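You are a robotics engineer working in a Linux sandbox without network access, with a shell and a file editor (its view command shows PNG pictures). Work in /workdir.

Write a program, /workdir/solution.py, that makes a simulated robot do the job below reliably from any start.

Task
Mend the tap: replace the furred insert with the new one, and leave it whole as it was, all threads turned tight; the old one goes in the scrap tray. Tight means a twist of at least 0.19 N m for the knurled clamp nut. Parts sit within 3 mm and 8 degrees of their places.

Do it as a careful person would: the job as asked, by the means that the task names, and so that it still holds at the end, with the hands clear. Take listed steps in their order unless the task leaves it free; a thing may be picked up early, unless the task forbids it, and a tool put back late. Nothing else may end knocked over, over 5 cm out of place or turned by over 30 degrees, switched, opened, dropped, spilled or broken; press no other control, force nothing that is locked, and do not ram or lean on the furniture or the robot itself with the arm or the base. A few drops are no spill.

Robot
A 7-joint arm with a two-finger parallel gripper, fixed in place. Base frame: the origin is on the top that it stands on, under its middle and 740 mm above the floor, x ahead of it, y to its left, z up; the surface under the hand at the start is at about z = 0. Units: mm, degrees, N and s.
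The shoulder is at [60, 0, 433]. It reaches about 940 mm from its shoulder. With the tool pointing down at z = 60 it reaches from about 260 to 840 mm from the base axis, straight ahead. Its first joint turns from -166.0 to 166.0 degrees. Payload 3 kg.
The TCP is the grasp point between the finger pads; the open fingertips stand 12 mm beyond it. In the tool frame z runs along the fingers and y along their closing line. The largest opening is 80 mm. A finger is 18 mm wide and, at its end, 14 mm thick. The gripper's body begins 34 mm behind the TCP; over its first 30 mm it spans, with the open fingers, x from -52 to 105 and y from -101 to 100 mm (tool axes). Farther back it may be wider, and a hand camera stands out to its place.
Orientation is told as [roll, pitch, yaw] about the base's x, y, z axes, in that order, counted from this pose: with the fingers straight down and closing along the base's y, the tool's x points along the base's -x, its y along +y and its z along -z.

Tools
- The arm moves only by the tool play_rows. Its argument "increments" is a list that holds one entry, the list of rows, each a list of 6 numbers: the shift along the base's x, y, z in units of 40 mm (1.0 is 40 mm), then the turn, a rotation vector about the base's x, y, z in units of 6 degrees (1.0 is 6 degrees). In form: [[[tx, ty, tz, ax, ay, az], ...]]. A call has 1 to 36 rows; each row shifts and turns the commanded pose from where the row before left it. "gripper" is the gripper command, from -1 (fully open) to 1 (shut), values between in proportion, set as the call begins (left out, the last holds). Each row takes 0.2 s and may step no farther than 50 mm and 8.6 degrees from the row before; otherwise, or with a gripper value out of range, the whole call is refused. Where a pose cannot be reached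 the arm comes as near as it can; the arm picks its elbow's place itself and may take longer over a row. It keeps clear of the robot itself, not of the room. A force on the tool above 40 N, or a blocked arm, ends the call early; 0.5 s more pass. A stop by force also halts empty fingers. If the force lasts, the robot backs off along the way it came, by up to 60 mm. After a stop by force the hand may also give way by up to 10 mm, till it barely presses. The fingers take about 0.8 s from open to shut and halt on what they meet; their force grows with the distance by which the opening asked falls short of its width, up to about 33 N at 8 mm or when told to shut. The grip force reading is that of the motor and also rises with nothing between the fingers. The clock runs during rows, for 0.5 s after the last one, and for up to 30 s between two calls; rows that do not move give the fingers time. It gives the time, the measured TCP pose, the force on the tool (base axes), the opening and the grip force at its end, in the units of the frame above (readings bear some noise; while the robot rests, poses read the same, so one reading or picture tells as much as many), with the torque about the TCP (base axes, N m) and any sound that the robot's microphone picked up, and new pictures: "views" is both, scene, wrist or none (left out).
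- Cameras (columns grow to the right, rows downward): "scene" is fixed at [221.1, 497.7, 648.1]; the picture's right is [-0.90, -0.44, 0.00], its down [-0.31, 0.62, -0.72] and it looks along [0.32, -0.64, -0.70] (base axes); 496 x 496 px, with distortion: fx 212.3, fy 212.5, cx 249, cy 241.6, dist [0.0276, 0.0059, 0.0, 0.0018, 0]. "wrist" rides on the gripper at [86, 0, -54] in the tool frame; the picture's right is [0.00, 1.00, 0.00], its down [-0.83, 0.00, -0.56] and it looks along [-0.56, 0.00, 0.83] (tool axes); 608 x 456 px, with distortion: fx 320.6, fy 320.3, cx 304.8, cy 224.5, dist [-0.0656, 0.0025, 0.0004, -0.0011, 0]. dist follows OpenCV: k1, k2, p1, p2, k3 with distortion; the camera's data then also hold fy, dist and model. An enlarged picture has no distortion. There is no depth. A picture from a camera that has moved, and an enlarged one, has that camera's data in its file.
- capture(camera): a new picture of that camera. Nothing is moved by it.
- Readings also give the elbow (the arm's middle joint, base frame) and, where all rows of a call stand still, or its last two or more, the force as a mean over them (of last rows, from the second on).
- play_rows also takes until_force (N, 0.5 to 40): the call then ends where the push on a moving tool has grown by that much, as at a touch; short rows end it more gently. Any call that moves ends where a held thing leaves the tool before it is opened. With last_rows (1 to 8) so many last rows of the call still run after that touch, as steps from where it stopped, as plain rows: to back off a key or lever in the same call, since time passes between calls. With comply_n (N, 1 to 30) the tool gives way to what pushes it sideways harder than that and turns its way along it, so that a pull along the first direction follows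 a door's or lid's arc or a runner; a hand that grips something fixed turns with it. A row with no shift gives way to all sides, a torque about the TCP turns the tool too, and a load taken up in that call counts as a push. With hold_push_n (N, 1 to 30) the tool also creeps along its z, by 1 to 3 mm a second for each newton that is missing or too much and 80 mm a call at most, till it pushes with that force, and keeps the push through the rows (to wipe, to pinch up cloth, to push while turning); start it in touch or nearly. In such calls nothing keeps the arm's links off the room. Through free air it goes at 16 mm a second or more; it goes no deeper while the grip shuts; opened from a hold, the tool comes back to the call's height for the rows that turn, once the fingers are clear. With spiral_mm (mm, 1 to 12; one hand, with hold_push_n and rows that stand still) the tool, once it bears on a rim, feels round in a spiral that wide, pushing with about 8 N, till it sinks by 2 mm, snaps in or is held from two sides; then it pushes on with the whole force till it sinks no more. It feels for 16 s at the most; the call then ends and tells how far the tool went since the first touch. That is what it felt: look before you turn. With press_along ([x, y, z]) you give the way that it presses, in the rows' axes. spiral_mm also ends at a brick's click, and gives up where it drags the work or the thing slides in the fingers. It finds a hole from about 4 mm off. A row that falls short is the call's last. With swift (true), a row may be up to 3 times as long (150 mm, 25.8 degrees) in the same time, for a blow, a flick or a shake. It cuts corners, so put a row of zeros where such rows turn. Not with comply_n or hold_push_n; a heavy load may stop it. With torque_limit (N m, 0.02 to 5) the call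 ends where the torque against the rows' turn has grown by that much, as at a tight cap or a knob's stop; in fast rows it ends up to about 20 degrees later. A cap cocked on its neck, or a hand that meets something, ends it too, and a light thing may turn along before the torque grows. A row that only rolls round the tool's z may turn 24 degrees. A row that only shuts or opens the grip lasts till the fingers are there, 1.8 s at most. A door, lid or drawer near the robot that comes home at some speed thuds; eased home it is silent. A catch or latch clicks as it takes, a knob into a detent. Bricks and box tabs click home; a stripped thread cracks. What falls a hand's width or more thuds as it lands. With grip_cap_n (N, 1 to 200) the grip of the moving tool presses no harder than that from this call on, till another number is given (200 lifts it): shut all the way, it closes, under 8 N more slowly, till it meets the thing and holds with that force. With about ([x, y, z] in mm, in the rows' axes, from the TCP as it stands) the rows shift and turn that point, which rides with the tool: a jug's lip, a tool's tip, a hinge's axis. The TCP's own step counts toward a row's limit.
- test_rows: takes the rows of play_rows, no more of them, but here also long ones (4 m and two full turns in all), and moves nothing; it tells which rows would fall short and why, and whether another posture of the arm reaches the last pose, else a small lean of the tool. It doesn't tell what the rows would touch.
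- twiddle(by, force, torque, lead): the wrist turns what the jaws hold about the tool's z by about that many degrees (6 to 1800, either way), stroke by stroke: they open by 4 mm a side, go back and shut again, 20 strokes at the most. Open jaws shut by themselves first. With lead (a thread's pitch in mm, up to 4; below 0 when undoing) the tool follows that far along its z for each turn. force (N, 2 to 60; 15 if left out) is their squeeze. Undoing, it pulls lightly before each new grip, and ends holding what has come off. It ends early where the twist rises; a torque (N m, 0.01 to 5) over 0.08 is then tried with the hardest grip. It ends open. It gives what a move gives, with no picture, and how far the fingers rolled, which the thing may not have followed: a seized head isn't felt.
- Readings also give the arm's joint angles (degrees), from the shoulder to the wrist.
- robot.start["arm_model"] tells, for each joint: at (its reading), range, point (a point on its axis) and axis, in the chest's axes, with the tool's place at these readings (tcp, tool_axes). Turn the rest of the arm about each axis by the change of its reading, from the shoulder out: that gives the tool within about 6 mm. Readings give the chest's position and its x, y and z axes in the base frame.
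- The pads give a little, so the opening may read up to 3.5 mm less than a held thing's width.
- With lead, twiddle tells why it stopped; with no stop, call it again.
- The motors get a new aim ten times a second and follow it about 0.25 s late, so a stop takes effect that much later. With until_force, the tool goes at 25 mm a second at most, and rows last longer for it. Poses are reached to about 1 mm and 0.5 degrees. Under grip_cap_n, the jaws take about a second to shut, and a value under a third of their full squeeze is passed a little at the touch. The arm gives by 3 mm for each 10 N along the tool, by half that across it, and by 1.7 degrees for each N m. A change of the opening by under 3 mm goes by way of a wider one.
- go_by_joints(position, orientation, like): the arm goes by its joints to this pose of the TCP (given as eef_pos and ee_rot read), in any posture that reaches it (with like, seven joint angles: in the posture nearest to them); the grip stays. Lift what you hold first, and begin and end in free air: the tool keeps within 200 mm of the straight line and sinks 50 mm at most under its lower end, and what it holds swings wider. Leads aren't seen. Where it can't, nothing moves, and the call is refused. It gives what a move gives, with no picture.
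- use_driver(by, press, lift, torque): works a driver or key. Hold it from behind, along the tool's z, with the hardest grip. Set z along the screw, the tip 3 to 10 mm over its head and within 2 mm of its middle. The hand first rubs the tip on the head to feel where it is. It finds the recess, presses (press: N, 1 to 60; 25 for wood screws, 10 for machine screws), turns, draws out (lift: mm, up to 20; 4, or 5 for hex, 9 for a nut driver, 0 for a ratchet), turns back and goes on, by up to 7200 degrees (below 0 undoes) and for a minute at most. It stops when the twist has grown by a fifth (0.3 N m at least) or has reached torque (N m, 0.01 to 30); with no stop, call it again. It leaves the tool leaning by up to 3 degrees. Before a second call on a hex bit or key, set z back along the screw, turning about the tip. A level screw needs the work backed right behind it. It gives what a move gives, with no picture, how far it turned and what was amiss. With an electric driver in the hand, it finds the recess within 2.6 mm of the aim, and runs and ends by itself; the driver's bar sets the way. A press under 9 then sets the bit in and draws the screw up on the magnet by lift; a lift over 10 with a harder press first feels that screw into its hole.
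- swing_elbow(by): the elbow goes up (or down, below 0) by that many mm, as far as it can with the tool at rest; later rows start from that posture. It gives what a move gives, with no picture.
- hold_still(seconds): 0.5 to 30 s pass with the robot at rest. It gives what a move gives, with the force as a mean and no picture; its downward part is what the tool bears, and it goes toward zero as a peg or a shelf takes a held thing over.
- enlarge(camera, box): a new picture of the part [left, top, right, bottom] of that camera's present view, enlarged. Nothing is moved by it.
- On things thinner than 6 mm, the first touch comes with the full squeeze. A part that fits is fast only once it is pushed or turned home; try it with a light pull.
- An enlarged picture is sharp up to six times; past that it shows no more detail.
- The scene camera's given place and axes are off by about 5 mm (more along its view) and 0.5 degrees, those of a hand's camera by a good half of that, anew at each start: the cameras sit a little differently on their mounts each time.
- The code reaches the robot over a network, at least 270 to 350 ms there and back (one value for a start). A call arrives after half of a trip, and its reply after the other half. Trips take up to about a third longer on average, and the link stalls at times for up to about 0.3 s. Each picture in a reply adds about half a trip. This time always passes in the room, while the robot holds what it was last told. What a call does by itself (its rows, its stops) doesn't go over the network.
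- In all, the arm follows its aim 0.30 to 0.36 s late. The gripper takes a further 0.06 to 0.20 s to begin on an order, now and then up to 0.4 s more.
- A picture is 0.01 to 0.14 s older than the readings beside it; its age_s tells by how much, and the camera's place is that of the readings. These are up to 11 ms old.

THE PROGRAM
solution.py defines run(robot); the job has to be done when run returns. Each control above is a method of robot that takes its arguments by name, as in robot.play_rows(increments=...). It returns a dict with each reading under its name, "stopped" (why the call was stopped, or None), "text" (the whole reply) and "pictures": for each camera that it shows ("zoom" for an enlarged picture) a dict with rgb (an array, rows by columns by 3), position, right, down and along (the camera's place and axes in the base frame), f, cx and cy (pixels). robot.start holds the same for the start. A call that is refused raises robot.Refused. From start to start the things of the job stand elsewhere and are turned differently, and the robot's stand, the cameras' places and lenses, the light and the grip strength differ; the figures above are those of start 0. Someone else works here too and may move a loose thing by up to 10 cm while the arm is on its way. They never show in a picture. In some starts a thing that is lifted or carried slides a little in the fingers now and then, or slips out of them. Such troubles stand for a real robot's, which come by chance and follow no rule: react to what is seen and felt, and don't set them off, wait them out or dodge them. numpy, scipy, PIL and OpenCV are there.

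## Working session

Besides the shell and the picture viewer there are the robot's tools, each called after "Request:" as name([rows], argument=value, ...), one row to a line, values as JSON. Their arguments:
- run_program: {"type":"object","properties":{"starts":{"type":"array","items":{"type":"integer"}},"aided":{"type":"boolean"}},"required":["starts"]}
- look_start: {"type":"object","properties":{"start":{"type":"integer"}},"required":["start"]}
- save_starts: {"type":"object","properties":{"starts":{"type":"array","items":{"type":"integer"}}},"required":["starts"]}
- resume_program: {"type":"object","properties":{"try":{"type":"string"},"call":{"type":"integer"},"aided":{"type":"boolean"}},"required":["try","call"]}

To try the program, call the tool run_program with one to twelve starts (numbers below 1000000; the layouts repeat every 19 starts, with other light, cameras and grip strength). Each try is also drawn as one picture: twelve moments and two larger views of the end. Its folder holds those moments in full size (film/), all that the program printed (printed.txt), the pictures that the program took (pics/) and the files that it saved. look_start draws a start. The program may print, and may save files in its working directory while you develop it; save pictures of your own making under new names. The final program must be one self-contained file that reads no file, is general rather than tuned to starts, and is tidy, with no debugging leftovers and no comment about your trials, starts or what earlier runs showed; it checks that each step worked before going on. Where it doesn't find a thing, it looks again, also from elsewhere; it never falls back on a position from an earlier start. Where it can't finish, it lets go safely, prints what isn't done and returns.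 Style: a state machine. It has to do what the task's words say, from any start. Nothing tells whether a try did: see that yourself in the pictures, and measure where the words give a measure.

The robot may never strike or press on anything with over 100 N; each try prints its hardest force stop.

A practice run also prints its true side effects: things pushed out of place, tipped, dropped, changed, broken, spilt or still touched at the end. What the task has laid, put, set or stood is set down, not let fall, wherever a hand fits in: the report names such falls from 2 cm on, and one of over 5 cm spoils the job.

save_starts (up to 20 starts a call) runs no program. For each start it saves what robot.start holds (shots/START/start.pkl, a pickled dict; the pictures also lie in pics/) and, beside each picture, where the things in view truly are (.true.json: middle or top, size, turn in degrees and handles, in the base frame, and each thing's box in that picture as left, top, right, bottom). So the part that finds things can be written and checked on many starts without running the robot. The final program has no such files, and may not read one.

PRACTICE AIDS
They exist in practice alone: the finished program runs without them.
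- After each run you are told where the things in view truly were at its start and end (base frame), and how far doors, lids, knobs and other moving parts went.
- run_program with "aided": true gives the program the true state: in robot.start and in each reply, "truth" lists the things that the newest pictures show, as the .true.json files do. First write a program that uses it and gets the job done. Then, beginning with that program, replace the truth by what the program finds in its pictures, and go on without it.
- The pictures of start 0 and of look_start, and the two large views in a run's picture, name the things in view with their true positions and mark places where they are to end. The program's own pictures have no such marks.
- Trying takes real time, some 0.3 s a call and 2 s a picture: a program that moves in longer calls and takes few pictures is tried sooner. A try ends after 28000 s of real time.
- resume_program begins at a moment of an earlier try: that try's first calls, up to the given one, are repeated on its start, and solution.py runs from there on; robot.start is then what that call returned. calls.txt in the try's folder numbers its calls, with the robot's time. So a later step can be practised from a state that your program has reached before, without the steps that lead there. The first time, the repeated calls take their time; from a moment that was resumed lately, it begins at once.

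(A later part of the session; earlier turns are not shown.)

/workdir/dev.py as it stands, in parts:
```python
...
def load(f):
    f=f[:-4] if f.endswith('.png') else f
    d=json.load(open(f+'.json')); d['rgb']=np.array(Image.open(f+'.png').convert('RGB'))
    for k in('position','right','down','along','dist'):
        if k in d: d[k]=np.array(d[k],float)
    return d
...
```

Request:
run_program(starts=[20,21,22,23,24,25,26,27,28,29,30,31], aided=true)

```text
start 20: the program ran to its end; ended at 230 s after 140 calls; force stops 0; side effects: none; picture: runs/019_start20/film.png
truly, at the start (base frame, mm): new insert middle [435.0, -280.0, 14.0], turned 18.0 degrees; tap shroud middle [383.0, -494.0, 121.0], turned 135.0 degrees; heat stop ring middle [383.0, -494.0, 160.0], turned 135.0 degrees; tap lever middle [357.0, -467.0, 176.0], turned 135.0 degrees; scrap tray top [309.0, -179.0, 4.0], turned -122.0 degrees; leaflet middle [48.0, -539.0, 133.0], turned 126.0 degrees
truly, at the end (base frame, mm): new insert middle [435.0, -280.0, 14.0], turned 18.0 degrees; tap cartridge middle [384.0, -493.0, 146.0], turned 135.0 degrees; tap shroud middle [659.0, -302.0, 33.0], turned 135.0 degrees; heat stop ring middle [518.0, -206.0, 4.0], turned 134.0 degrees; tap lever middle [492.0, -333.0, 11.0], turned 134.0 degrees; knurled clamp nut middle [383.0, -494.0, 122.0], turned -107.0 degrees; furred insert middle [383.0, -493.0, 102.0], turned 135.0 degrees; scrap tray top [309.0, -179.0, 4.0], turned -122.0 degrees
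LOST no spot

start 21: the program ran to its end; ended at 317 s after 206 calls; force stops 2, the hardest at 51 N; side effects: ut tap worn was dropped, not set down; picture: runs/019_start21/film.png
truly, at the start (base frame, mm): new insert middle [335.0, 77.0, 14.0], turned -111.0 degrees; tap shroud middle [570.0, -78.0, 121.0], turned 180.0 degrees; heat stop ring middle [570.0, -78.0, 160.0], turned -180.0 degrees; tap lever middle [533.0, -78.0, 176.0], turned 180.0 degrees; scrap tray top [260.0, -108.0, 4.0], turned 180.0 degrees
truly, at the end (base frame, mm): new insert middle [322.0, 59.0, 14.0], turned -125.0 degrees; tap cartridge middle [650.0, 242.0, 36.0], turned 180.0 degrees; pressure ring middle [650.0, 242.0, 28.0], turned 180.0 degrees; tap shroud middle [711.0, 172.0, 33.0], turned 180.0 degrees; heat stop ring middle [721.0, 81.0, 4.0], turned 180.0 degrees; tap lever middle [534.0, 111.0, 11.0], turned -180.0 degrees; knurled clamp nut middle [450.0, 202.0, 28.0], turned -71.0 degrees; furred insert middle [291.0, -108.0, 18.0], turned 98.0 degrees; scrap tray top [260.0, -108.0, 4.0], turned 180.0 degrees
LOST new

start 22: the program ran to its end; ended at 650 s after 389 calls; force stops 0; side effects: none; picture: runs/019_start22/film.png
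truly, at the start (base frame, mm): new insert middle [653.0, 414.0, 14.0], turned 62.0 degrees; tap shroud middle [355.0, 324.0, 121.0], turned 45.0 degrees; heat stop ring middle [355.0, 324.0, 160.0], turned 45.0 degrees; tap lever middle [381.0, 350.0, 176.0], turned 45.0 degrees; scrap tray top [553.0, 564.0, 4.0], turned 45.0 degrees
truly, at the end (base frame, mm): tap shroud middle [355.0, 324.0, 121.0], turned 44.0 degrees; heat stop ring middle [356.0, 324.0, 160.0], turned 43.0 degrees; tap lever middle [380.0, 351.0, 176.0], turned 46.0 degrees; furred insert middle [552.0, 565.0, 18.0], turned 135.0 degrees; scrap tray top [553.0, 564.0, 4.0], turned 45.0 degrees; leaflet middle [357.0, 695.0, 133.0], turned 63.0 degrees; scrap tray middle [553.0, 564.0, 13.0], turned 45.0 degrees
done 648.5 389

start 23: the program ran to its end; ended at 251 s after 161 calls; force stops 0; side effects: none; picture: runs/019_start23/film.png
truly, at the start (base frame, mm): new insert middle [332.0, -108.0, 14.0], turned -124.0 degrees; tap shroud middle [419.0, -458.0, 121.0], turned 135.0 degrees; tap lever middle [393.0, -432.0, 176.0], turned 135.0 degrees; scrap tray top [419.0, -254.0, 4.0], turned 82.0 degrees; scrap tray middle [419.0, -254.0, 13.0], turned 82.0 degrees
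truly, at the end (base frame, mm): new insert middle [332.0, -108.0, 14.0], turned -124.0 degrees; tap cartridge middle [419.0, -459.0, 146.0], turned 133.0 degrees; pressure ring middle [419.0, -459.0, 138.0], turned 134.0 degrees; tap shroud middle [659.0, -218.0, 33.0], turned 135.0 degrees; heat stop ring middle [554.0, -169.0, 4.0], turned 135.0 degrees; tap lever middle [528.0, -298.0, 11.0], turned 135.0 degrees; knurled clamp nut middle [518.0, -76.0, 28.0], turned -112.0 degrees; furred insert middle [419.0, -459.0, 102.0], turned 135.0 degrees; scrap tray top [419.0, -254.0, 4.0], turned 82.0 degrees
LOST no spot

start 24: the program ran to its end; ended at 311 s after 204 calls; force stops 3, the hardest at 40 N; side effects: none; picture: runs/019_start24/film.png
truly, at the start (base frame, mm): new insert middle [71.0, 600.0, 14.0], turned 70.0 degrees; tap shroud middle [143.0, 536.0, 121.0], turned 45.0 degrees; heat stop ring middle [143.0, 536.0, 160.0], turned 45.0 degrees; tap lever middle [169.0, 562.0, 176.0], turned 45.0 degrees; scrap tray top [341.0, 776.0, 4.0], turned 45.0 degrees
truly, at the end (base frame, mm): new insert middle [71.0, 600.0, 14.0], turned 70.0 degrees; tap cartridge middle [448.0, 557.0, 36.0], turned 46.0 degrees; tap shroud middle [355.0, 536.0, 33.0], turned 45.0 degrees; heat stop ring middle [137.0, 345.0, 4.0], turned 45.0 degrees; tap lever middle [303.0, 428.0, 11.0], turned 45.0 degrees; knurled clamp nut middle [420.0, 458.0, 28.0], turned 87.0 degrees; scrap tray top [341.0, 776.0, 4.0], turned 45.0 degrees
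LOST new

start 25: the program ran to its end; ended at 557 s after 355 calls; force stops 0; side effects: none; picture: runs/019_start25/film.png
truly, at the start (base frame, mm): new insert middle [431.0, -175.0, 14.0], turned 51.0 degrees; tap shroud middle [454.0, -423.0, 121.0], turned 135.0 degrees; heat stop ring middle [454.0, -423.0, 160.0], turned 135.0 degrees; tap lever middle [428.0, -397.0, 176.0], turned 135.0 degrees; scrap tray top [214.0, -225.0, 4.0], turned 135.0 degrees; scrap tray middle [214.0, -225.0, 13.0], turned 135.0 degrees
truly, at the end (base frame, mm): tap shroud middle [454.0, -424.0, 121.0], turned 135.0 degrees; heat stop ring middle [454.0, -423.0, 161.0], turned 134.0 degrees; tap lever middle [428.0, -397.0, 175.0], turned 134.0 degrees; furred insert middle [214.0, -225.0, 18.0], turned 45.0 degrees; scrap tray top [214.0, -225.0, 4.0], turned 135.0 degrees; leaflet middle [85.0, -428.0, 133.0], turned 154.0 degrees; scrap tray middle [214.0, -225.0, 13.0], turned 135.0 degrees
done 555.8 355

start 26: the program crashed; ended at 288 s after 191 calls; force stops 0; side effects: ut tap worn was dropped, not set down; picture: runs/019_start26/film.png
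truly, at the start (base frame, mm): new insert middle [343.0, 496.0, 14.0], turned -122.0 degrees; tap shroud middle [423.0, 383.0, 121.0], turned -135.0 degrees; tap lever middle [397.0, 357.0, 176.0], turned -135.0 degrees; scrap tray top [225.0, 143.0, 4.0], turned -135.0 degrees
truly, at the end (base frame, mm): new insert middle [343.0, 496.0, 14.0], turned -122.0 degrees; tap cartridge middle [175.0, 602.0, 36.0], turned -135.0 degrees; pressure ring middle [175.0, 602.0, 28.0], turned -135.0 degrees; tap shroud middle [149.0, 334.0, 33.0], turned -135.0 degrees; heat stop ring middle [373.0, 603.0, 4.0], turned -147.0 degrees; tap lever middle [206.0, 436.0, 11.0], turned -135.0 degrees; knurled clamp nut middle [268.0, 637.0, 28.0], turned -38.0 degrees; furred insert middle [195.0, 125.0, 18.0], turned 138.0 degrees; scrap tray top [225.0, 143.0, 4.0], turned -135.0 degrees; scrap tray middle [225.0, 143.0, 13.0], turned -135.0 degrees; leaflet middle [454.0, -43.0, 133.0], turned -140.0 degrees
Traceback (most recent call last):
  File "solution.py", line 74, in run
    try: job(a)
         ~~~^^^
  File "solution.py", line 184, in job
    pick('new',P,0,legal(ny,P,180)); fit('new',YT,98); leave('new')
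    ~~~~^^^^^^^^^^^^^^^^^^^^^^^^^^^
  File "solution.py", line 127, in pick
    a.cap(n+'_pre'); a.zoom(n+'_prez',[*P,foot+h/2],max(32,h*.7) if n!='lever' else 85)
                     ~~~~~~^^^^^^^^^^^^^^^^^^^^^^^^^^^^^^^^^^^^^^^^^^^^^^^^^^^^^^^^^^^^
  File "solution.py", line 68, in zoom
    r=s.note(s.robot.enlarge(camera='wrist',box=box)); s.save(name,r['pictures']['zoom']); s.calls+=1
             ~~~~~~~~~~~~~~~^^^^^^^^^^^^^^^^^^^^^^^^
Refused: the box must be [left, top, right, bottom]

start 27: the program crashed; ended at 559 s after 341 calls; force stops 2, the hardest at 41 N; side effects: none; picture: runs/019_start27/film.png
truly, at the start (base frame, mm): new insert middle [244.0, 434.0, 14.0], turned 134.0 degrees; tap shroud middle [278.0, 620.0, 121.0], turned -90.0 degrees; heat stop ring middle [278.0, 620.0, 160.0], turned -90.0 degrees; tap lever middle [278.0, 583.0, 176.0], turned -90.0 degrees; scrap tray top [308.0, 310.0, 4.0], turned -90.0 degrees; scrap tray middle [308.0, 310.0, 13.0], turned -90.0 degrees
truly, at the end (base frame, mm): tap shroud middle [279.0, 621.0, 121.0], turned -90.0 degrees; furred insert middle [307.0, 311.0, 18.0], turned -180.0 degrees; scrap tray top [308.0, 310.0, 4.0], turned -90.0 degrees
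Traceback (most recent call last):
  File "solution.py", line 74, in run
    try: job(a)
         ~~~^^^
  File "solution.py", line 193, in job
    pick(n,spots[n],0,YT); fit(n,YT,182); leave(n)
                                          ~~~~~^^^
  File "solution.py", line 160, in leave
    a.grip(min(80,PARTS[n][3]+24)); a.go(dict(z=a.aim[2]+30,step=10),dict(z=a.aim[2]+65)); a.cap(n+'_done'); a.zoom(n+'_donez',[*T,PARTS[n][1]+PARTS[n][4]/2],45)
                                                                                                             ~~~~~~^^^^^^^^^^^^^^^^^^^^^^^^^^^^^^^^^^^^^^^^^^^^^^
  File "solution.py", line 68, in zoom
    r=s.note(s.robot.enlarge(camera='wrist',box=box)); s.save(name,r['pictures']['zoom']); s.calls+=1
             ~~~~~~~~~~~~~~~^^^^^^^^^^^^^^^^^^^^^^^^
Refused: the box must be [left, top, right, bottom]

start 28: the program ran to its end; ended at 597 s after 378 calls; force stops 0; side effects: none; picture: runs/019_start28/film.png
truly, at the start (base frame, mm): new insert middle [581.0, 458.0, 14.0], turned 153.0 degrees; tap shroud middle [284.0, 395.0, 121.0], turned 45.0 degrees; heat stop ring middle [284.0, 394.0, 160.0], turned 45.0 degrees; tap lever middle [310.0, 421.0, 176.0], turned 45.0 degrees; scrap tray top [482.0, 635.0, 4.0], turned 45.0 degrees
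truly, at the end (base frame, mm): tap shroud middle [284.0, 395.0, 121.0], turned 44.0 degrees; heat stop ring middle [284.0, 395.0, 161.0], turned 45.0 degrees; tap lever middle [310.0, 421.0, 175.0], turned 46.0 degrees; furred insert middle [476.0, 625.0, 18.0], turned 135.0 degrees; scrap tray top [482.0, 635.0, 4.0], turned 45.0 degrees; leaflet middle [194.0, 684.0, 133.0], turned 59.0 degrees; scrap tray middle [482.0, 635.0, 13.0], turned 45.0 degrees
done 595.7 378

start 29: the program ran to its end; ended at 590 s after 373 calls; force stops 0; side effects: none; picture: runs/019_start29/film.png
truly, at the start (base frame, mm): new insert middle [512.0, 261.0, 14.0], turned -48.0 degrees; tap shroud middle [635.0, 171.0, 121.0], turned -135.0 degrees; heat stop ring middle [635.0, 171.0, 160.0], turned -135.0 degrees; tap lever middle [609.0, 145.0, 176.0], turned -135.0 degrees; scrap tray top [437.0, -69.0, 4.0], turned -135.0 degrees; scrap tray middle [437.0, -69.0, 13.0], turned -135.0 degrees
truly, at the end (base frame, mm): tap shroud middle [635.0, 171.0, 121.0], turned -135.0 degrees; heat stop ring middle [635.0, 171.0, 161.0], turned -135.0 degrees; tap lever middle [609.0, 145.0, 175.0], turned -135.0 degrees; furred insert middle [437.0, -69.0, 18.0], turned 135.0 degrees; scrap tray top [437.0, -69.0, 4.0], turned -135.0 degrees; leaflet middle [662.0, -193.0, 133.0], turned -121.0 degrees; scrap tray middle [437.0, -69.0, 13.0], turned -135.0 degrees
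done 587.9 373

start 30: the program ran to its end; ended at 267 s after 163 calls; force stops 0; side effects: none; picture: runs/019_start30/film.png
truly, at the start (base frame, mm): new insert middle [312.0, 557.0, 14.0], turned 147.0 degrees; tap shroud middle [143.0, 465.0, 121.0], turned 45.0 degrees; heat stop ring middle [143.0, 465.0, 160.0], turned 45.0 degrees; tap lever middle [169.0, 491.0, 176.0], turned 45.0 degrees; scrap tray top [341.0, 706.0, 4.0], turned 45.0 degrees
truly, at the end (base frame, mm): new insert middle [312.0, 557.0, 14.0], turned 147.0 degrees; tap cartridge middle [143.0, 465.0, 146.0], turned 45.0 degrees; pressure ring middle [144.0, 465.0, 138.0], turned 45.0 degrees; tap shroud middle [425.0, 351.0, 33.0], turned 45.0 degrees; heat stop ring middle [383.0, 437.0, 4.0], turned 45.0 degrees; tap lever middle [303.0, 357.0, 11.0], turned 45.0 degrees; knurled clamp nut middle [462.0, 486.0, 28.0], turned 86.0 degrees; furred insert middle [143.0, 465.0, 102.0], turned 45.0 degrees; scrap tray top [341.0, 706.0, 4.0], turned 45.0 degrees; leaflet middle [105.0, 719.0, 133.0], turned 45.0 degrees
LOST cart

start 31: the program ran to its end; ended at 585 s after 352 calls; force stops 0; side effects: none; picture: runs/019_start31/film.png
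truly, at the start (base frame, mm): new insert middle [353.0, -294.0, 14.0], turned 79.0 degrees; tap shroud middle [419.0, -458.0, 121.0], turned 135.0 degrees; heat stop ring middle [419.0, -458.0, 160.0], turned 135.0 degrees; tap lever middle [393.0, -432.0, 176.0], turned 135.0 degrees; scrap tray top [178.0, -260.0, 4.0], turned 135.0 degrees; leaflet middle [-40.0, -384.0, 133.0], turned 149.0 degrees
truly, at the end (base frame, mm): tap shroud middle [419.0, -458.0, 121.0], turned 135.0 degrees; heat stop ring middle [419.0, -458.0, 161.0], turned 152.0 degrees; tap lever middle [392.0, -432.0, 175.0], turned 135.0 degrees; furred insert middle [178.0, -260.0, 18.0], turned 45.0 degrees; scrap tray top [178.0, -260.0, 4.0], turned 135.0 degrees; scrap tray middle [178.0, -260.0, 13.0], turned 135.0 degrees
done 582.9 352
```

```bash
cd /workdir; tail -30 runs/019_start21/log.txt | cut -c1-330; echo; tail -22 runs/019_start30/log.txt| cut -c1-330; echo;  tail -22 runs/019_start24/log.txt| cut -c1-330
```

```text
157 grip t 246.8 p [650.5, 242.4, 46.2] r [0.0, 0.2, 0.1] F [0.2, 0.5, 0.2] M [-0.02, 0.02, -0.02] w 47.8 j7 38.8  ['mean force: [0.18, -0.04, 0.16]']
158 off t 248.6 p [649.4, 240.9, 113.0] r [0.1, 0.0, 0.1] F [0.3, -0.6, -0.2] M [-0.01, -0.03, 0.02] w 47.8 j7 37.5  []
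161 to old t 253.6 p [566.8, -79.5, 180.5] r [0.0, 0.1, 0.1] F [0.3, -0.4, -0.6] M [0.03, 0.04, -0.01] w 79.4 j7 1.0  []
164 down t 257.3 p [569.0, -78.1, 113.2] r [0.0, 0.1, 0.1] F [0.2, 0.0, -0.9] M [0.03, 0.01, 0.01] w 61.7 j7 6.3  []
165   fix t 258.4 p [569.5, -79.3, 112.4] r [0.1, 0.0, 0.0] F [0.2, 0.0, 0.5] M [0.02, 0.02, -0.01] w 61.7 j7 6.2  []
166   fix t 259.6 p [570.1, -77.0, 112.4] r [0.0, 0.0, 0.0] F [0.7, -0.2, 0.3] M [0.0, 0.0, -0.01] w 61.7 j7 6.5  []
167   fix t 260.8 p [569.8, -78.0, 112.4] r [0.0, 0.0, 0.0] F [0.3, -0.5, 0.9] M [0.0, -0.04, 0.0] w 61.7 j7 6.4  []
169 grip t 263.1 p [569.8, -77.9, 112.3] r [0.0, 0.0, 0.0] F [-1.1, -0.1, 0.3] M [-0.02, -0.01, 0.02] w 33.7 j7 6.4  ['mean force: [0.09, -0.09, 0.02]']
172 lift t 267.0 p [570.5, -78.5, 156.9] r [0.1, 0.1, 0.0] F [1.2, -0.2, 1.2] M [-0.02, -0.01, 0.01] w 33.7 j7 3.6  []
     T old_lifted furred insert [571. -78. 147.] rel [ 0.5  0.5 -9.9] yaw 180.0 tilt 0 [133.0, 161.0]
175 go t 270.0 p [571.2, -76.9, 259.9] r [0.0, 0.1, 0.0] F [-0.6, -0.4, -0.9] M [-0.03, -0.01, -0.01] w 33.7 j7 -3.6  []
     T traylook furred insert [571. -77. 250.] rel [-0.2 -0.1 -9.9] yaw 180.0 tilt 0 [236.0, 264.0]
177 up t 271.9 p [571.4, -77.1, 260.4] r [0.0, 0.0, 0.1] F [0.2, -0.7, -0.6] M [0.0, -0.02, 0.02] w 33.7 j7 -3.7  ['mean force: [0.32, 0.09, 0.01]']
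178 carry t 275.9 p [290.4, -108.5, 259.3] r [-0.1, 0.2, -81.8] F [0.2, -0.4, 0.1] M [0.03, 0.0, 0.0] w 33.7 j7 6.0  ['out of reach, approached as far as the arm can: row 11 (row 11: joint 2, 4 at its end (1 is at the shoulder); short by 30.0 mm and 8.0 degrees)']
181 set t 280.3 p [292.9, -107.4, 243.2] r [-0.6, 0.3, -81.7] F [-0.1, 0.1, -0.1] M [-0.02, 0.0, 0.02] w 33.7 j7 6.6  ['out of reach, approached as far as the arm can: row 10 (row 10: joint 2, 4 at its end (1 is at the shoulder); short by 4.0 mm and 0.0 degrees)']
182 grip t 281.9 p [292.9, -107.4, 243.2] r [-0.6, 0.3, -81.7] F [0.3, 0.4, -0.4] M [0.03, 0.0, 0.02] w 57.8 j7 6.6  ['mean force: [-0.26, 0.16, -0.1]', 'heard: thud']
183 off t 283.9 p [291.7, -108.0, 318.1] r [-0.5, 0.3, -81.7] F [0.8, 1.4, -0.1] M [0.02, 0.01, 0.01] w 57.8 j7 7.5  []
186 go t 289.7 p [605.7, -77.5, 396.0] r [-0.6, 0.3, 8.2] F [-0.6, 0.2, 0.3] M [0.0, 0.03, 0.03] w 57.8 j7 -47.1  []
189 to new t 295.7 p [366.0, 77.3, 313.7] r [-0.7, 0.3, 77.1] F [-0.5, -0.7, 0.0] M [0.0, -0.03, 0.0] w 79.5 j7 -108.9  []
192 down t 299.4 p [367.9, 77.0, 250.2] r [-0.6, 0.3, 77.1] F [-0.3, 0.9, 0.2] M [0.01, 0.03, 0.0] w 61.7 j7 -111.8  []
193   fix t 301.7 p [337.3, 75.2, 34.5] r [-0.4, 0.4, 77.1] F [-0.9, -0.2, 1.4] M [0.0, 0.07, 0.03] w 61.8 j7 -126.0 STOP ['stops so far: 1, the hardest at 41 N', 'stopped in row 6: the force on the tool passed its limit at 41 N (the readings are from after the stop); the commanded pose is now the measured one']
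194   fix t 302.9 p [337.1, 76.0, 33.8] r [0.4, 0.6, 76.9] F [7.7, -2.4, 30.7] M [0.14, 0.96, 0.05] w 60.8 j7 -125.4  ['stops so far: 1, the hardest at 41 N']
195   fix t 304.1 p [336.9, 76.4, 33.6] r [1.2, 0.7, 77.0] F [1.2, 1.0, 2.1] M [0.01, 0.07, -0.03] w 63.3 j7 -125.1 STOP ['stops so far: 2, the hardest at 51 N', 'stopped in row 1: the force on the tool passed its limit at 51 N (the readings are from after the stop); the commanded pose is now the measured one']
     T new_at new insert [305.  67.  14.] rel [-31.9  -9.4 -19.6] yaw -116.0 tilt 0 [0.0, 28.0]
197 grip t 306.4 p [337.0, 75.5, 34.4] r [0.7, 0.7, 76.9] F [-0.1, 0.2, 3.9] M [-0.07, 0.01, 0.02] w 0.1 j7 -125.3  ['mean force: [-0.28, 0.23, 2.53]', 'stops so far: 2, the hardest at 51 N']
LOST new
200 go t 310.4 p [338.6, 76.5, 300.7] r [0.5, 0.6, 76.9] F [0.8, 0.0, -0.4] M [0.02, 0.02, 0.0] w 80.0 j7 -108.6  ['stops so far: 2, the hardest at 51 N']
202 go t 312.8 p [338.7, 77.7, 419.6] r [0.5, 0.8, 76.9] F [-0.5, 0.2, 0.3] M [0.0, 0.01, -0.02] w 80.0 j7 -108.8  ['stops so far: 2, the hardest at 51 N']
204 go t 315.1 p [337.8, 76.5, 419.4] r [0.6, 0.8, 105.8] F [1.0, 0.0, -0.2] M [0.02, -0.01, 0.01] w 80.0 j7 -137.1  ['stops so far: 2, the hardest at 51 N']
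     T lost scrap tray [ 260. -108.    4.] rel [ -77.8 -184.5 -415.4] yaw 180.0 tilt None None

125 grip t 206.3 p [143.2, 464.8, 152.1] r [0.2, 0.0, -109.8] F [0.8, 0.0, 0.6] M [-0.01, 0.0, -0.01] w 62.3 j7 -130.7  ['mean force: [-0.91, -0.36, -0.15]']
126 back t 209.6 p [143.1, 464.6, 151.3] r [0.1, 0.1, 9.7] F [0.1, 0.3, -0.9] M [-0.01, -0.01, 0.01] w 62.3 j7 77.2  []
127 grip t 211.9 p [143.1, 465.3, 151.5] r [0.2, 0.1, 10.0] F [0.8, -0.3, 2.2] M [-0.01, -0.03, -0.04] w 47.8 j7 77.1  ['mean force: [-0.12, 0.19, 1.87]']
128 undo t 215.2 p [142.7, 464.9, 151.9] r [0.2, 0.0, -110.0] F [-1.0, 0.6, 0.4] M [0.0, 0.01, 0.0] w 47.8 j7 -130.3  []
     T nut_held knurled clamp nut [143. 465. 122.] rel [  0.3   0.1 -29.9] yaw 166.0 tilt 0 [94.0, 150.0]
131 lift t 219.5 p [143.2, 464.8, 189.1] r [0.2, 0.0, -110.1] F [-0.2, -0.2, -2.8] M [0.0, 0.0, -0.02] w 47.8 j7 -135.5  []
134 up t 223.2 p [143.0, 464.9, 252.3] r [0.1, 0.0, -110.1] F [0.1, -0.4, -2.3] M [0.0, 0.0, 0.01] w 47.8 j7 -143.6  []
135 carry t 227.3 p [461.8, 486.5, 70.1] r [0.1, 0.3, 170.5] F [-0.4, 0.9, -2.0] M [0.01, -0.02, 0.06] w 47.8 j7 -93.3  []
138 set t 231.4 p [461.1, 486.2, 58.2] r [0.1, 0.2, 170.6] F [-0.3, -0.1, -2.5] M [0.01, 0.04, 0.01] w 47.8 j7 -93.1 STOP ["stopped in row 9: the force on the tool changed by as much as was asked; the commanded pose now lies on the row's line, as far along as the tool got"]
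139 grip t 233.1 p [461.2, 486.3, 58.5] r [0.1, 0.2, 170.6] F [-0.6, 0.3, -0.4] M [0.02, 0.0, 0.02] w 71.8 j7 -93.1  ['mean force: [0.03, -0.02, -0.54]']
140 off t 235.0 p [461.0, 486.1, 121.0] r [0.1, -0.2, 170.6] F [-0.6, 0.0, 0.4] M [-0.02, 0.01, -0.06] w 71.8 j7 -95.2  []
143 to cart t 241.7 p [142.5, 465.3, 222.1] r [-0.2, -0.4, 45.0] F [0.3, -0.4, 0.5] M [0.02, -0.01, -0.01] w 79.7 j7 45.2  []
146 down t 245.4 p [143.0, 465.5, 156.6] r [-0.2, -0.3, 45.0] F [0.4, 1.0, 0.6] M [-0.01, 0.03, 0.03] w 51.7 j7 54.7  []
147   fix t 246.7 p [142.9, 465.5, 156.6] r [-0.2, -0.3, 45.0] F [-0.3, 0.3, 0.5] M [-0.03, -0.02, -0.02] w 51.7 j7 54.7  []
148   fix t 248.0 p [143.0, 464.4, 156.5] r [-0.2, -0.3, 45.0] F [-0.2, 0.2, 0.9] M [0.02, -0.02, -0.01] w 51.7 j7 54.7  []
149   fix t 249.3 p [143.0, 464.4, 156.5] r [-0.2, -0.3, 45.0] F [-0.5, 0.4, 1.2] M [-0.02, 0.01, 0.02] w 51.7 j7 54.7  []
151 grip t 252.4 p [143.0, 464.9, 156.4] r [-0.2, -0.4, 45.0] F [0.3, 0.1, -0.3] M [0.04, 0.0, -0.01] w 23.9 j7 54.7  ['mean force: [0.2, 0.19, 0.14]']
154 lift t 256.4 p [143.1, 464.6, 201.3] r [-0.2, -0.3, 45.0] F [0.2, -0.2, -0.1] M [0.01, 0.04, 0.0] w 9.3 j7 48.2  []
LOST cart
157 go t 259.6 p [142.6, 464.8, 298.9] r [0.0, -0.1, 45.0] F [-0.4, 0.1, 0.5] M [-0.02, 0.0, 0.0] w 80.0 j7 34.0  []
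159 go t 262.1 p [143.4, 465.0, 420.5] r [0.0, -0.1, 45.0] F [0.4, 1.1, -0.6] M [0.0, -0.02, -0.01] w 80.0 j7 27.1  []
161 go t 265.1 p [143.0, 464.9, 420.2] r [0.1, 0.0, 170.1] F [0.0, 0.4, 0.5] M [-0.02, 0.04, 0.01] w 80.0 j7 -94.6  []

165   fix t 258.2 p [143.2, 535.9, 113.2] r [0.0, 0.2, 44.9] F [-0.4, 0.0, -0.1] M [0.0, 0.01, -0.02] w 61.3 j7 35.4  []
167 grip t 261.1 p [143.1, 536.0, 113.1] r [-0.1, 0.2, 44.9] F [-0.3, -0.5, 0.1] M [0.0, 0.02, 0.02] w 33.9 j7 35.4  ['mean force: [-0.05, 0.01, 0.09]']
170 lift t 264.8 p [143.0, 535.1, 157.7] r [-0.1, 0.2, 44.9] F [0.3, 0.1, 0.1] M [-0.03, 0.0, 0.0] w 33.9 j7 35.7  []
173 go t 267.8 p [142.8, 536.1, 260.6] r [-0.1, 0.2, 44.9] F [0.6, -0.2, -0.1] M [0.01, -0.01, 0.02] w 33.9 j7 36.2  []
     T traylook furred insert [143. 536. 251.] rel [ 0.2 -0.1 -9.6] yaw 45.0 tilt 0 [236.0, 265.0]
175 up t 269.7 p [142.6, 535.8, 261.1] r [-0.1, 0.2, 44.9] F [0.2, 1.0, 0.4] M [0.03, -0.03, 0.01] w 33.9 j7 36.2  ['mean force: [-0.04, -0.11, 0.01]']
176 carry t 274.1 p [330.5, 737.8, 53.2] r [0.1, 0.1, 134.5] F [-0.2, -0.5, 0.3] M [0.03, 0.01, -0.02] w 33.9 j7 -62.7  ['out of reach, approached as far as the arm can: row 16 (row 16: the arm is stretched; short by 12.0 mm and 0.0 degrees)']
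     T old_over furred insert [330. 738.  42.] rel [ -0.5   0.2 -11.2] yaw 135.0 tilt 0 [28.0, 56.0]
179 set t 277.6 p [328.6, 737.5, 46.3] r [-0.1, 0.0, 135.0] F [-0.4, -0.4, 0.4] M [-0.01, -0.02, 0.0] w 33.9 j7 -63.7  ['out of reach, approached as far as the arm can: row 5 (row 5: the arm is stretched; short by 3.0 mm and 0.0 degrees)']
180 grip t 279.2 p [328.5, 737.5, 46.3] r [-0.1, 0.0, 135.0] F [-0.4, 0.1, -0.5] M [0.05, 0.0, -0.01] w 57.7 j7 -63.7  ['mean force: [-0.01, -0.25, -0.01]']
181 off t 281.2 p [326.9, 737.9, 119.8] r [-0.2, 0.0, 135.0] F [0.0, 0.0, 0.4] M [0.01, -0.01, 0.01] w 57.7 j7 -62.2  []
184 go t 286.9 p [143.3, 532.0, 197.1] r [-0.3, 0.2, 44.8] F [-0.2, 0.5, -0.6] M [-0.01, 0.0, 0.0] w 57.7 j7 35.4  []
187 to new t 291.3 p [69.4, 595.0, 116.3] r [-0.3, 0.1, 69.8] F [0.1, -0.3, -0.5] M [0.01, -0.01, -0.01] w 79.7 j7 20.5  []
190 down t 294.9 p [72.4, 595.4, 60.9] r [-2.7, -0.2, 69.1] F [2.1, -5.9, 20.4] M [-0.6, -1.34, -0.31] w 62.2 j7 23.5  []
191   fix t 296.1 p [72.8, 596.8, 58.8] r [-4.1, -0.1, 68.8] F [-0.8, -3.0, 11.9] M [-0.4, -0.76, -0.22] w 62.2 j7 24.9 STOP ['stops so far: 1, the hardest at 40 N', 'stopped in row 1: the force on the tool passed its limit at 40 N (the readings are from after the stop); the commanded pose is now the measured one']
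192   fix t 297.2 p [72.4, 597.2, 58.6] r [-4.3, -0.4, 68.6] F [-0.7, 0.1, 4.1] M [-0.16, -0.29, -0.07] w 62.2 j7 25.5 STOP ['stops so far: 2, the hardest at 40 N', 'stopped in row 1: the force on the tool passed its limit at 40 N (the readings are from after the stop); the commanded pose is now the measured one']
193   fix t 298.5 p [72.5, 598.4, 56.5] r [-5.6, -0.2, 68.1] F [-0.1, -0.5, 3.6] M [-0.14, -0.28, -0.02] w 62.2 j7 26.8 STOP ['stops so far: 3, the hardest at 40 N', 'stopped in row 1: the force on the tool passed its limit at 40 N (the readings are from after the stop); the commanded pose is now the measured one']
195 grip t 301.1 p [73.7, 598.3, 58.5] r [-4.9, -0.2, 68.1] F [-0.2, 0.9, -0.5] M [-0.01, 0.0, 0.01] w 0.0 j7 26.1  ['mean force: [-0.12, -0.04, 0.08]', 'stops so far: 3, the hardest at 40 N']
LOST new
198 go t 304.7 p [73.3, 598.1, 301.2] r [-4.7, -0.6, 68.2] F [0.0, 0.3, 0.3] M [-0.03, 0.03, 0.0] w 80.1 j7 25.1  ['stops so far: 3, the hardest at 40 N']
200 go t 307.0 p [74.6, 598.2, 419.8] r [-4.7, -0.6, 68.2] F [0.2, 0.5, 0.1] M [0.0, -0.02, -0.05] w 80.1 j7 23.9  ['stops so far: 3, the hardest at 40 N']
202 go t 309.8 p [73.4, 598.0, 421.4] r [-4.9, -0.3, 178.9] F [0.8, -0.4, 0.2] M [-0.01, 0.0, 0.02] w 80.1 j7 -90.3  ['stops so far: 3, the hardest at 40 N']
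```

```bash
cd /workdir && tail -22 runs/019_start26/log.txt | cut -c1-330; echo; tail -32 runs/019_start27/log.txt| cut -c1-330; grep -h MOVED runs/019*/log.txt
```

```text
149 grip t 232.0 p [424.1, 382.9, 156.7] r [-0.1, 0.0, 44.8] F [-0.7, -0.2, 0.9] M [0.02, -0.02, 0.01] w 24.1 j7 4.6  ['mean force: [0.33, 0.34, 0.07]']
152 lift t 235.8 p [422.9, 381.3, 201.0] r [-0.1, 0.0, 44.8] F [0.2, 0.0, -0.3] M [0.0, 0.01, 0.0] w 24.1 j7 3.9  []
     T cart_lifted pressure ring [423. 382. 182.] rel [  0.1   0.7 -19. ] yaw -135.0 tilt 0 [178.0, 186.0]
155 up t 238.4 p [423.0, 381.4, 200.8] r [-0.1, 0.0, 44.8] F [0.2, 0.3, -1.0] M [0.05, 0.0, 0.0] w 24.1 j7 3.9  ['mean force: [0.11, -0.04, -0.7]']
156 carry t 241.8 p [174.5, 601.5, 61.3] r [0.1, -0.3, 45.1] F [-0.6, -0.3, 0.3] M [-0.02, -0.03, 0.04] w 24.1 j7 42.6  []
     T cart_over pressure ring [174. 601.  43.] rel [ -0.5  -0.5 -18.3] yaw -135.0 tilt 1 [38.0, 47.0]
159 set t 245.9 p [175.6, 601.7, 46.8] r [0.1, -0.3, 45.1] F [0.3, 0.5, 0.1] M [-0.01, -0.03, 0.0] w 24.1 j7 42.7 STOP ["stopped in row 9: the force on the tool changed by as much as was asked; the commanded pose now lies on the row's line, as far along as the tool got"]
160 grip t 247.4 p [175.5, 601.6, 46.7] r [0.1, -0.3, 45.1] F [-0.7, 0.1, -0.4] M [0.02, -0.02, 0.01] w 47.8 j7 42.7  ['mean force: [-0.23, 0.18, -0.03]']
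161 off t 249.2 p [176.4, 601.4, 111.7] r [0.1, 0.3, 45.1] F [0.9, 0.5, 0.6] M [-0.03, 0.02, -0.01] w 47.8 j7 41.4  []
164 to old t 254.1 p [422.0, 383.5, 177.2] r [0.1, 0.3, 45.1] F [0.4, -0.1, -0.2] M [-0.01, -0.01, 0.0] w 79.9 j7 4.7  []
167 down t 257.9 p [423.3, 383.2, 112.0] r [0.1, 0.3, 45.1] F [0.5, -0.9, 0.2] M [0.0, 0.0, 0.02] w 61.8 j7 5.9  []
169 grip t 260.7 p [423.3, 383.2, 112.1] r [0.1, 0.3, 45.1] F [-0.9, 0.4, 0.4] M [0.01, -0.03, 0.04] w 33.5 j7 5.9  ['mean force: [-0.12, -0.14, -0.1]']
172 lift t 264.5 p [421.7, 382.8, 158.3] r [0.1, 0.3, 45.1] F [-0.5, 0.3, 0.2] M [-0.01, 0.0, -0.01] w 33.5 j7 4.2  []
175 go t 267.5 p [424.3, 382.6, 260.1] r [0.1, 0.3, 45.1] F [0.1, -1.0, -0.2] M [-0.03, -0.02, 0.05] w 33.5 j7 2.6  []
     T traylook furred insert [424. 382. 249.] rel [ -0.3  -0.6 -11.1] yaw -149.0 tilt 0 [235.0, 263.0]
177 up t 269.3 p [424.3, 382.7, 259.7] r [0.1, 0.3, 45.1] F [0.3, 0.9, -0.4] M [-0.01, 0.0, 0.0] w 33.5 j7 2.6  ['mean force: [0.11, 0.28, -0.15]']
178 carry t 272.8 p [261.5, 187.1, 259.1] r [-0.1, 0.2, -28.7] F [-0.5, -0.2, -0.2] M [0.03, 0.01, 0.0] w 33.5 j7 34.4  ["out of reach, approached as far as the arm can: row 10 (row 10: the arm would meet the robot's body; short by 28.0 mm and 8.0 degrees)"]
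181 set t 277.6 p [260.3, 187.1, 235.8] r [0.0, 0.2, -28.7] F [-1.9, 0.4, 0.3] M [-0.01, 0.0, 0.0] w 33.5 j7 31.6  []
182 grip t 279.1 p [260.3, 186.9, 235.0] r [-0.1, 0.2, -28.7] F [-0.3, 0.0, 0.3] M [0.01, 0.0, -0.02] w 57.3 j7 31.5  ['mean force: [0.16, -0.18, -0.06]', 'heard: thud']
183 off t 280.9 p [261.0, 186.8, 254.1] r [0.0, 0.2, -28.7] F [-1.0, -0.2, 0.4] M [0.01, 0.04, -0.01] w 57.3 j7 33.1  ["out of reach, approached as far as the arm can: row 3 (row 3: the arm would meet the robot's body; short by 7.0 mm and 0.0 degrees)"]
186 go t 283.5 p [261.0, 186.7, 254.0] r [-0.1, 0.2, -28.7] F [0.8, 0.7, -0.1] M [0.03, -0.01, 0.01] w 57.3 j7 33.1  ["out of reach, approached as far as the arm can: row 1 (row 1: the arm would meet the robot's body; short by 34.0 mm and 0.0 degrees)"]
189 to new t 286.8 p [261.0, 186.7, 253.9] r [-0.1, 0.2, -28.7] F [0.8, 0.1, -0.4] M [0.0, 0.01, 0.04] w 79.5 j7 33.1  ["out of reach, approached as far as the arm can: row 1 (row 1: the arm would meet the robot's body; short by 30.0 mm and 0.0 degrees)"]

283 grip t 470.3 p [278.3, 619.4, 152.2] r [-5.4, -0.8, -119.3] F [-0.4, -0.4, -0.7] M [0.04, 0.03, -0.01] w 47.7 j7 -185.4  ['mean force: [0.2, -0.05, 0.02]', 'stops so far: 1, the hardest at 41 N']
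284 tighten t 473.8 p [277.7, 618.9, 151.5] r [-5.2, -1.1, 124.3] F [-0.5, -0.7, 0.1] M [0.02, -0.01, -0.25] w 47.2 j7 -77.4 STOP ['stops so far: 1, the hardest at 41 N', 'stopped in row 13: the torque grew by the amount asked; the commanded pose is now the measured one']
285 grip t 475.4 p [277.7, 618.9, 151.5] r [-5.2, -1.1, 125.8] F [0.6, 0.0, 0.3] M [0.03, -0.01, -0.01] w 71.6 j7 -78.8  ['mean force: [-0.06, -0.28, -0.05]', 'stops so far: 1, the hardest at 41 N']
286 go t 477.2 p [278.5, 618.8, 216.1] r [-5.2, -1.1, 125.8] F [-0.4, 0.7, -0.5] M [-0.03, -0.03, 0.0] w 71.6 j7 -76.7  ['stops so far: 1, the hardest at 41 N']
     T nut_done pressure ring [276. 620. 138.] rel [ -2.5   1.2 -78.1] yaw -93.0 tilt 0 [134.0, 142.0]
289 to shroud t 482.0 p [-3.5, 499.2, 127.6] r [-5.0, -0.1, 91.3] F [-0.2, -0.3, -0.3] M [-0.03, 0.0, 0.02] w 79.7 j7 -14.4  ['stops so far: 1, the hardest at 41 N']
292 down t 486.1 p [-3.6, 499.9, 63.1] r [-5.0, -0.1, 91.4] F [0.1, -0.4, 0.7] M [0.0, 0.01, 0.0] w 79.7 j7 -18.9  ['stops so far: 1, the hardest at 41 N']
293   fix t 487.3 p [-2.5, 500.0, 63.1] r [-5.0, -0.1, 91.4] F [0.7, -0.1, 0.4] M [-0.01, -0.02, -0.02] w 79.7 j7 -19.0  ['stops so far: 1, the hardest at 41 N']
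294   fix t 488.6 p [-3.7, 499.8, 63.0] r [-5.0, -0.1, 91.4] F [0.8, 0.1, 0.0] M [0.01, 0.03, -0.03] w 79.7 j7 -18.9  ['stops so far: 1, the hardest at 41 N']
295   fix t 489.8 p [-2.8, 500.0, 63.0] r [-5.0, -0.1, 91.4] F [-0.5, 0.0, 0.4] M [0.02, 0.0, -0.02] w 79.7 j7 -19.0  ['stops so far: 1, the hardest at 41 N']
297 grip t 492.8 p [-2.9, 499.9, 62.9] r [-5.0, -0.1, 91.4] F [-0.1, -0.1, 0.4] M [-0.01, -0.05, 0.0] w 55.6 j7 -19.0  ['mean force: [-0.15, -0.25, 0.17]', 'stops so far: 1, the hardest at 41 N']
300 lift t 496.3 p [-2.2, 500.4, 102.6] r [-4.9, -0.1, 91.3] F [-0.3, 0.1, 0.7] M [-0.03, 0.0, -0.04] w 55.6 j7 -17.3  ['stops so far: 1, the hardest at 41 N']
303 up t 499.7 p [-3.4, 500.1, 258.2] r [-5.0, -0.1, 91.4] F [-0.1, -0.3, -0.1] M [0.02, -0.01, -0.01] w 55.6 j7 3.8  ['stops so far: 1, the hardest at 41 N']
304 carry t 503.0 p [278.1, 619.7, 248.8] r [-5.0, -0.1, 91.4] F [-0.1, 0.8, -0.6] M [-0.01, 0.0, 0.0] w 55.4 j7 -32.9  ['stops so far: 1, the hardest at 41 N']
307 insert t 512.4 p [277.8, 620.6, 151.1] r [-5.0, -0.2, 91.4] F [0.7, -0.3, 0.5] M [0.03, -0.03, 0.0] w 55.3 j7 -35.4 STOP ['stops so far: 1, the hardest at 41 N', "stopped in row 34: the force on the tool changed by as much as was asked; the commanded pose now lies on the row's line, as far along as the tool got"]
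310 grip t 515.6 p [277.8, 620.6, 151.1] r [-5.0, -0.1, 91.4] F [0.1, 0.6, 0.4] M [0.0, -0.01, 0.01] w 79.2 j7 -35.4  ['mean force: [-0.52, 0.15, 0.21]', 'stops so far: 1, the hardest at 41 N']
311 go t 517.5 p [277.5, 619.6, 215.2] r [-5.0, -0.2, 91.4] F [0.2, -0.4, 0.3] M [-0.02, 0.03, 0.01] w 79.2 j7 -33.2  ['stops so far: 1, the hardest at 41 N']
314 to ring t 522.2 p [88.3, 470.1, 77.5] r [-5.0, 0.1, 89.6] F [-0.3, 0.1, -0.1] M [0.01, -0.01, -0.03] w 79.2 j7 -23.3  ['stops so far: 1, the hardest at 41 N']
317 down t 526.3 p [88.2, 471.0, 15.6] r [-4.4, 0.0, 89.8] F [0.4, -2.9, 9.3] M [-0.03, 0.38, 0.05] w 59.2 j7 -25.8  ['stops so far: 1, the hardest at 41 N']
318   fix t 527.7 p [88.1, 471.2, 15.2] r [-4.0, 0.1, 90.0] F [0.5, -5.3, 14.4] M [-0.08, 0.56, 0.13] w 58.8 j7 -26.3  ['stops so far: 1, the hardest at 41 N']
319   fix t 528.9 p [88.2, 471.2, 15.1] r [-3.8, 0.0, 90.1] F [1.1, -5.5, 17.1] M [-0.06, 0.76, 0.14] w 58.8 j7 -26.5  ['stops so far: 1, the hardest at 41 N']
320   fix t 530.2 p [88.1, 471.2, 14.9] r [-3.4, 0.0, 90.1] F [0.4, -7.3, 22.8] M [-0.11, 0.97, 0.16] w 59.1 j7 -26.9  ['stops so far: 1, the hardest at 41 N']
322 grip t 532.2 p [80.5, 471.8, 13.9] r [-3.2, 0.0, 90.4] F [-0.3, -0.9, 0.0] M [-0.01, -0.03, 0.0] w 32.0 j7 -26.5 STOP ['mean force: [-6.15, -6.99, 22.16]', 'stops so far: 2, the hardest at 41 N', 'stopped in row 1: the force on the tool passed its limit at 40 N (the readings are from after the stop); the commanded pose is no
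325 lift t 536.0 p [79.6, 472.0, 52.2] r [-3.3, 0.0, 90.4] F [0.1, 0.4, 0.4] M [-0.01, -0.04, 0.01] w 33.9 j7 -24.5  ['stops so far: 2, the hardest at 41 N']
328 up t 539.5 p [79.2, 471.8, 208.1] r [-3.3, 0.0, 90.4] F [0.0, 0.3, 0.6] M [0.03, -0.03, 0.0] w 33.9 j7 -10.1  ['stops so far: 2, the hardest at 41 N']
329 carry t 542.5 p [277.6, 619.9, 199.4] r [-3.2, 0.0, 90.4] F [-0.2, -0.2, 0.1] M [0.0, 0.0, 0.01] w 33.9 j7 -33.1  ['stops so far: 2, the hardest at 41 N']
332   fix t 546.4 p [418.8, 728.1, 198.1] r [-3.3, 0.0, 90.4] F [-0.3, 0.4, 0.4] M [0.02, -0.03, -0.01] w 33.9 j7 -29.4  ['out of reach, approached as far as the arm can: row 5 (row 5: the arm is stretched; short by 29.0 mm and 0.0 degrees)', 'stops so far: 2, the hardest at 41 N']
333   fix t 547.6 p [419.5, 727.0, 197.9] r [-3.3, 0.1, 90.4] F [0.4, 0.2, 0.0] M [-0.01, 0.05, 0.0] w 33.9 j7 -28.9  ['out of reach, approached as far as the arm can: row 1 (row 1: the arm is stretched; short by 35.0 mm and 0.0 degrees)', 'stops so far: 2, the hardest at 41 N']
334   fix t 549.1 p [420.8, 727.3, 198.6] r [-3.3, -0.1, 89.9] F [0.7, 0.4, -0.7] M [0.0, 0.01, -0.01] w 33.9 j7 -28.6  ['out of reach, approached as far as the arm can: row 1 (row 1: the arm is stretched; short by 34.0 mm and 0.0 degrees)', 'stops so far: 2, the hardest at 41 N']
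335 insert t 552.6 p [419.3, 725.5, 165.3] r [-3.3, -0.1, 89.9] F [-0.7, -0.1, -0.1] M [-0.02, -0.01, 0.0] w 33.9 j7 -26.5  ['stops so far: 2, the hardest at 41 N']
338 grip t 555.6 p [418.9, 725.3, 164.4] r [-3.3, -0.1, 89.9] F [0.0, -0.3, 0.2] M [-0.02, -0.02, 0.02] w 55.8 j7 -26.5  ['mean force: [0.04, -0.3, 0.07]', 'stops so far: 2, the hardest at 41 N']
339 go t 557.4 p [420.3, 726.6, 229.5] r [-3.3, -0.1, 89.9] F [0.4, 0.4, -0.7] M [-0.01, -0.01, -0.04] w 55.8 j7 -26.3  ['stops so far: 2, the hardest at 41 N']
```

```bash
cd /workdir && cat > exp/slides.py <<'E'
import json,glob,sys,numpy as np,os
from scipy.spatial.transform import Rotation as Rot
N={'lever':'tap lever','ring':'heat stop ring','shroud':'tap shroud','nut':'knurled clamp nut','cart':'tap cartridge','old':'furred insert','new':'new insert'}
for d in sorted(glob.glob(sys.argv[1])):
    print(d); prev=None
    for f in sorted(glob.glob(d+'/[0-9]*_*.json')):
        b=os.path.basename(f)[4:-5]
        if '_' not in b: continue
        n,tag=b.split('_')
        if n not in N or tag not in('held','lifted','over','in'): continue
        j=json.load(open(f)); t=j['truth'][N[n]]
        R=Rot.from_euler('z',j['rot'][2],degrees=True).as_matrix()
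        rel=R.T@(np.array(t['centre'])-j['eef']); y=(t['yaw']-j['rot'][2]+180)%360-180
        cur=(rel,y,t['tilt'],j['w'])
        if tag!='held' and prev is not None and (np.abs(rel-prev[0]).max()>1.6 or abs((y-prev[1]+180)%360-180)>1.6 or abs(t['tilt']-prev[2])>1.5) and not (n=='lever' and abs(abs(t['tilt']-prev[2])-7)<3.1 and abs((y-prev[1]+180)%360-180)<1.6):
            print('  ',os.path.basename(f),'drel',np.round(rel-prev[0],1),'dyaw',round((y-prev[1]+180)%360-180,1),'tilt',prev[2],t['tilt'],'w',prev[3],j['w'],'z',j['eef'][2])
        prev=cur
E
python exp/slides.py 'runs/019*'; grep -h "heard\|left the" runs/019*/log.txt | cut -c1-250; grep -c spiral runs/019*/log.txt; grep -h "tighten.*STOP" runs/019*/log.txt | cut -c1-250
```

```text
runs/019_start20
runs/019_start21
   057_nut_lifted.json drel [-0.5  0.3 -1.8] dyaw 2.2 tilt 0 0 w 47.7 47.1 z 189.2
runs/019_start22
runs/019_start23
runs/019_start24
runs/019_start25
   121_nut_over.json drel [-0.1 -0.1 -1.9] dyaw -3.8 tilt 0 0 w 47.7 47.6 z 242.8
runs/019_start26
   038_ring_over.json drel [-0.6 -0.3 -1. ] dyaw -12.0 tilt 0 0 w 32.2 31.2 z 31.5
   082_old_over.json drel [ 0.7 -0.3  0.2] dyaw -14.2 tilt 0 0 w 33.5 33.5 z 259.1
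runs/019_start27
   097_new_in.json drel [ 0.5  0.5 -0.1] dyaw -0.6 tilt 2 0 w 33.7 33.7 z 116.8
   119_nut_lifted.json drel [-0.1 -1.2 -0.7] dyaw 0.1 tilt 0 2 w 48.1 47.8 z 96.4
   145_ring_lifted.json drel [ -0.2  -0.9 -38.3] dyaw 0.0 tilt 0 0 w 32.0 33.9 z 52.2
   147_ring_over.json drel [-146.5  199.  -147.2] dyaw 0.0 tilt 0 0 w 33.9 33.9 z 199.4
   149_ring_in.json drel [-107.6  140.2   34.1] dyaw 0.5 tilt 0 0 w 33.9 33.9 z 165.3
runs/019_start28
runs/019_start29
runs/019_start30
runs/019_start31
   038_ring_over.json drel [-0.3 -0.   0.1] dyaw 18.0 tilt 0 0 w 31.9 31.4 z 26.5
182 grip t 281.9 p [292.9, -107.4, 243.2] r [-0.6, 0.3, -81.7] F [0.3, 0.4, -0.4] M [0.03, 0.0, 0.02] w 57.8 j7 6.6  ['mean force: [-0.26, 0.16, -0.1]', 'heard: thud']
182 grip t 279.1 p [260.3, 186.9, 235.0] r [-0.1, 0.2, -28.7] F [-0.3, 0.0, 0.3] M [0.01, 0.0, -0.02] w 57.3 j7 31.5  ['mean force: [0.16, -0.18, -0.06]', 'heard: thud']
runs/019_start20/log.txt:0
runs/019_start21/log.txt:0
runs/019_start22/log.txt:3
runs/019_start23/log.txt:0
runs/019_start24/log.txt:0
runs/019_start25/log.txt:0
runs/019_start26/log.txt:0
runs/019_start27/log.txt:2
runs/019_start28/log.txt:3
runs/019_start29/log.txt:0
runs/019_start30/log.txt:0
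runs/019_start31/log.txt:0
302 tighten t 494.8 p [354.8, 324.0, 151.1] r [0.2, 0.2, 103.4] F [-0.8, -0.2, 0.2] M [-0.03, -0.01, -0.29] w 47.6 j7 -35.0 STOP ['stopped in row 13: the torque grew by the amount asked; the commanded pose is now the measured one']
271 tighten t 437.6 p [454.4, -422.7, 151.0] r [-0.1, -0.3, 6.7] F [-1.0, -0.9, -0.9] M [0.02, -0.03, -0.34] w 47.3 j7 -90.1 STOP ['stopped in row 13: the torque grew by the amount asked; the commanded pose is now the measured one']
284 tighten t 473.8 p [277.7, 618.9, 151.5] r [-5.2, -1.1, 124.3] F [-0.5, -0.7, 0.1] M [0.02, -0.01, -0.25] w 47.2 j7 -77.4 STOP ['stops so far: 1, the hardest at 41 N', 'stopped in row 13: the torque grew by the amount asked; the commanded pose is 
287 tighten t 458.1 p [284.4, 394.3, 150.5] r [-0.1, 0.0, 113.7] F [-0.3, -0.6, -0.1] M [0.03, 0.0, -0.34] w 47.2 j7 -13.6 STOP ['stopped in row 13: the torque grew by the amount asked; the commanded pose is now the measured one']
281 tighten t 457.9 p [635.3, 171.4, 150.4] r [0.1, -0.1, 75.2] F [-0.5, 0.2, -0.6] M [0.01, 0.01, -0.29] w 47.4 j7 -66.8 STOP ['stopped in row 13: the torque grew by the amount asked; the commanded pose is now the measured one']
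273 tighten t 464.4 p [418.9, -458.0, 151.0] r [0.0, -0.1, 1.6] F [0.2, 1.0, -0.1] M [0.0, -0.01, -0.3] w 46.7 j7 -46.0 STOP ['stopped in row 13: the torque grew by the amount asked; the commanded pose is now the measured one']
```

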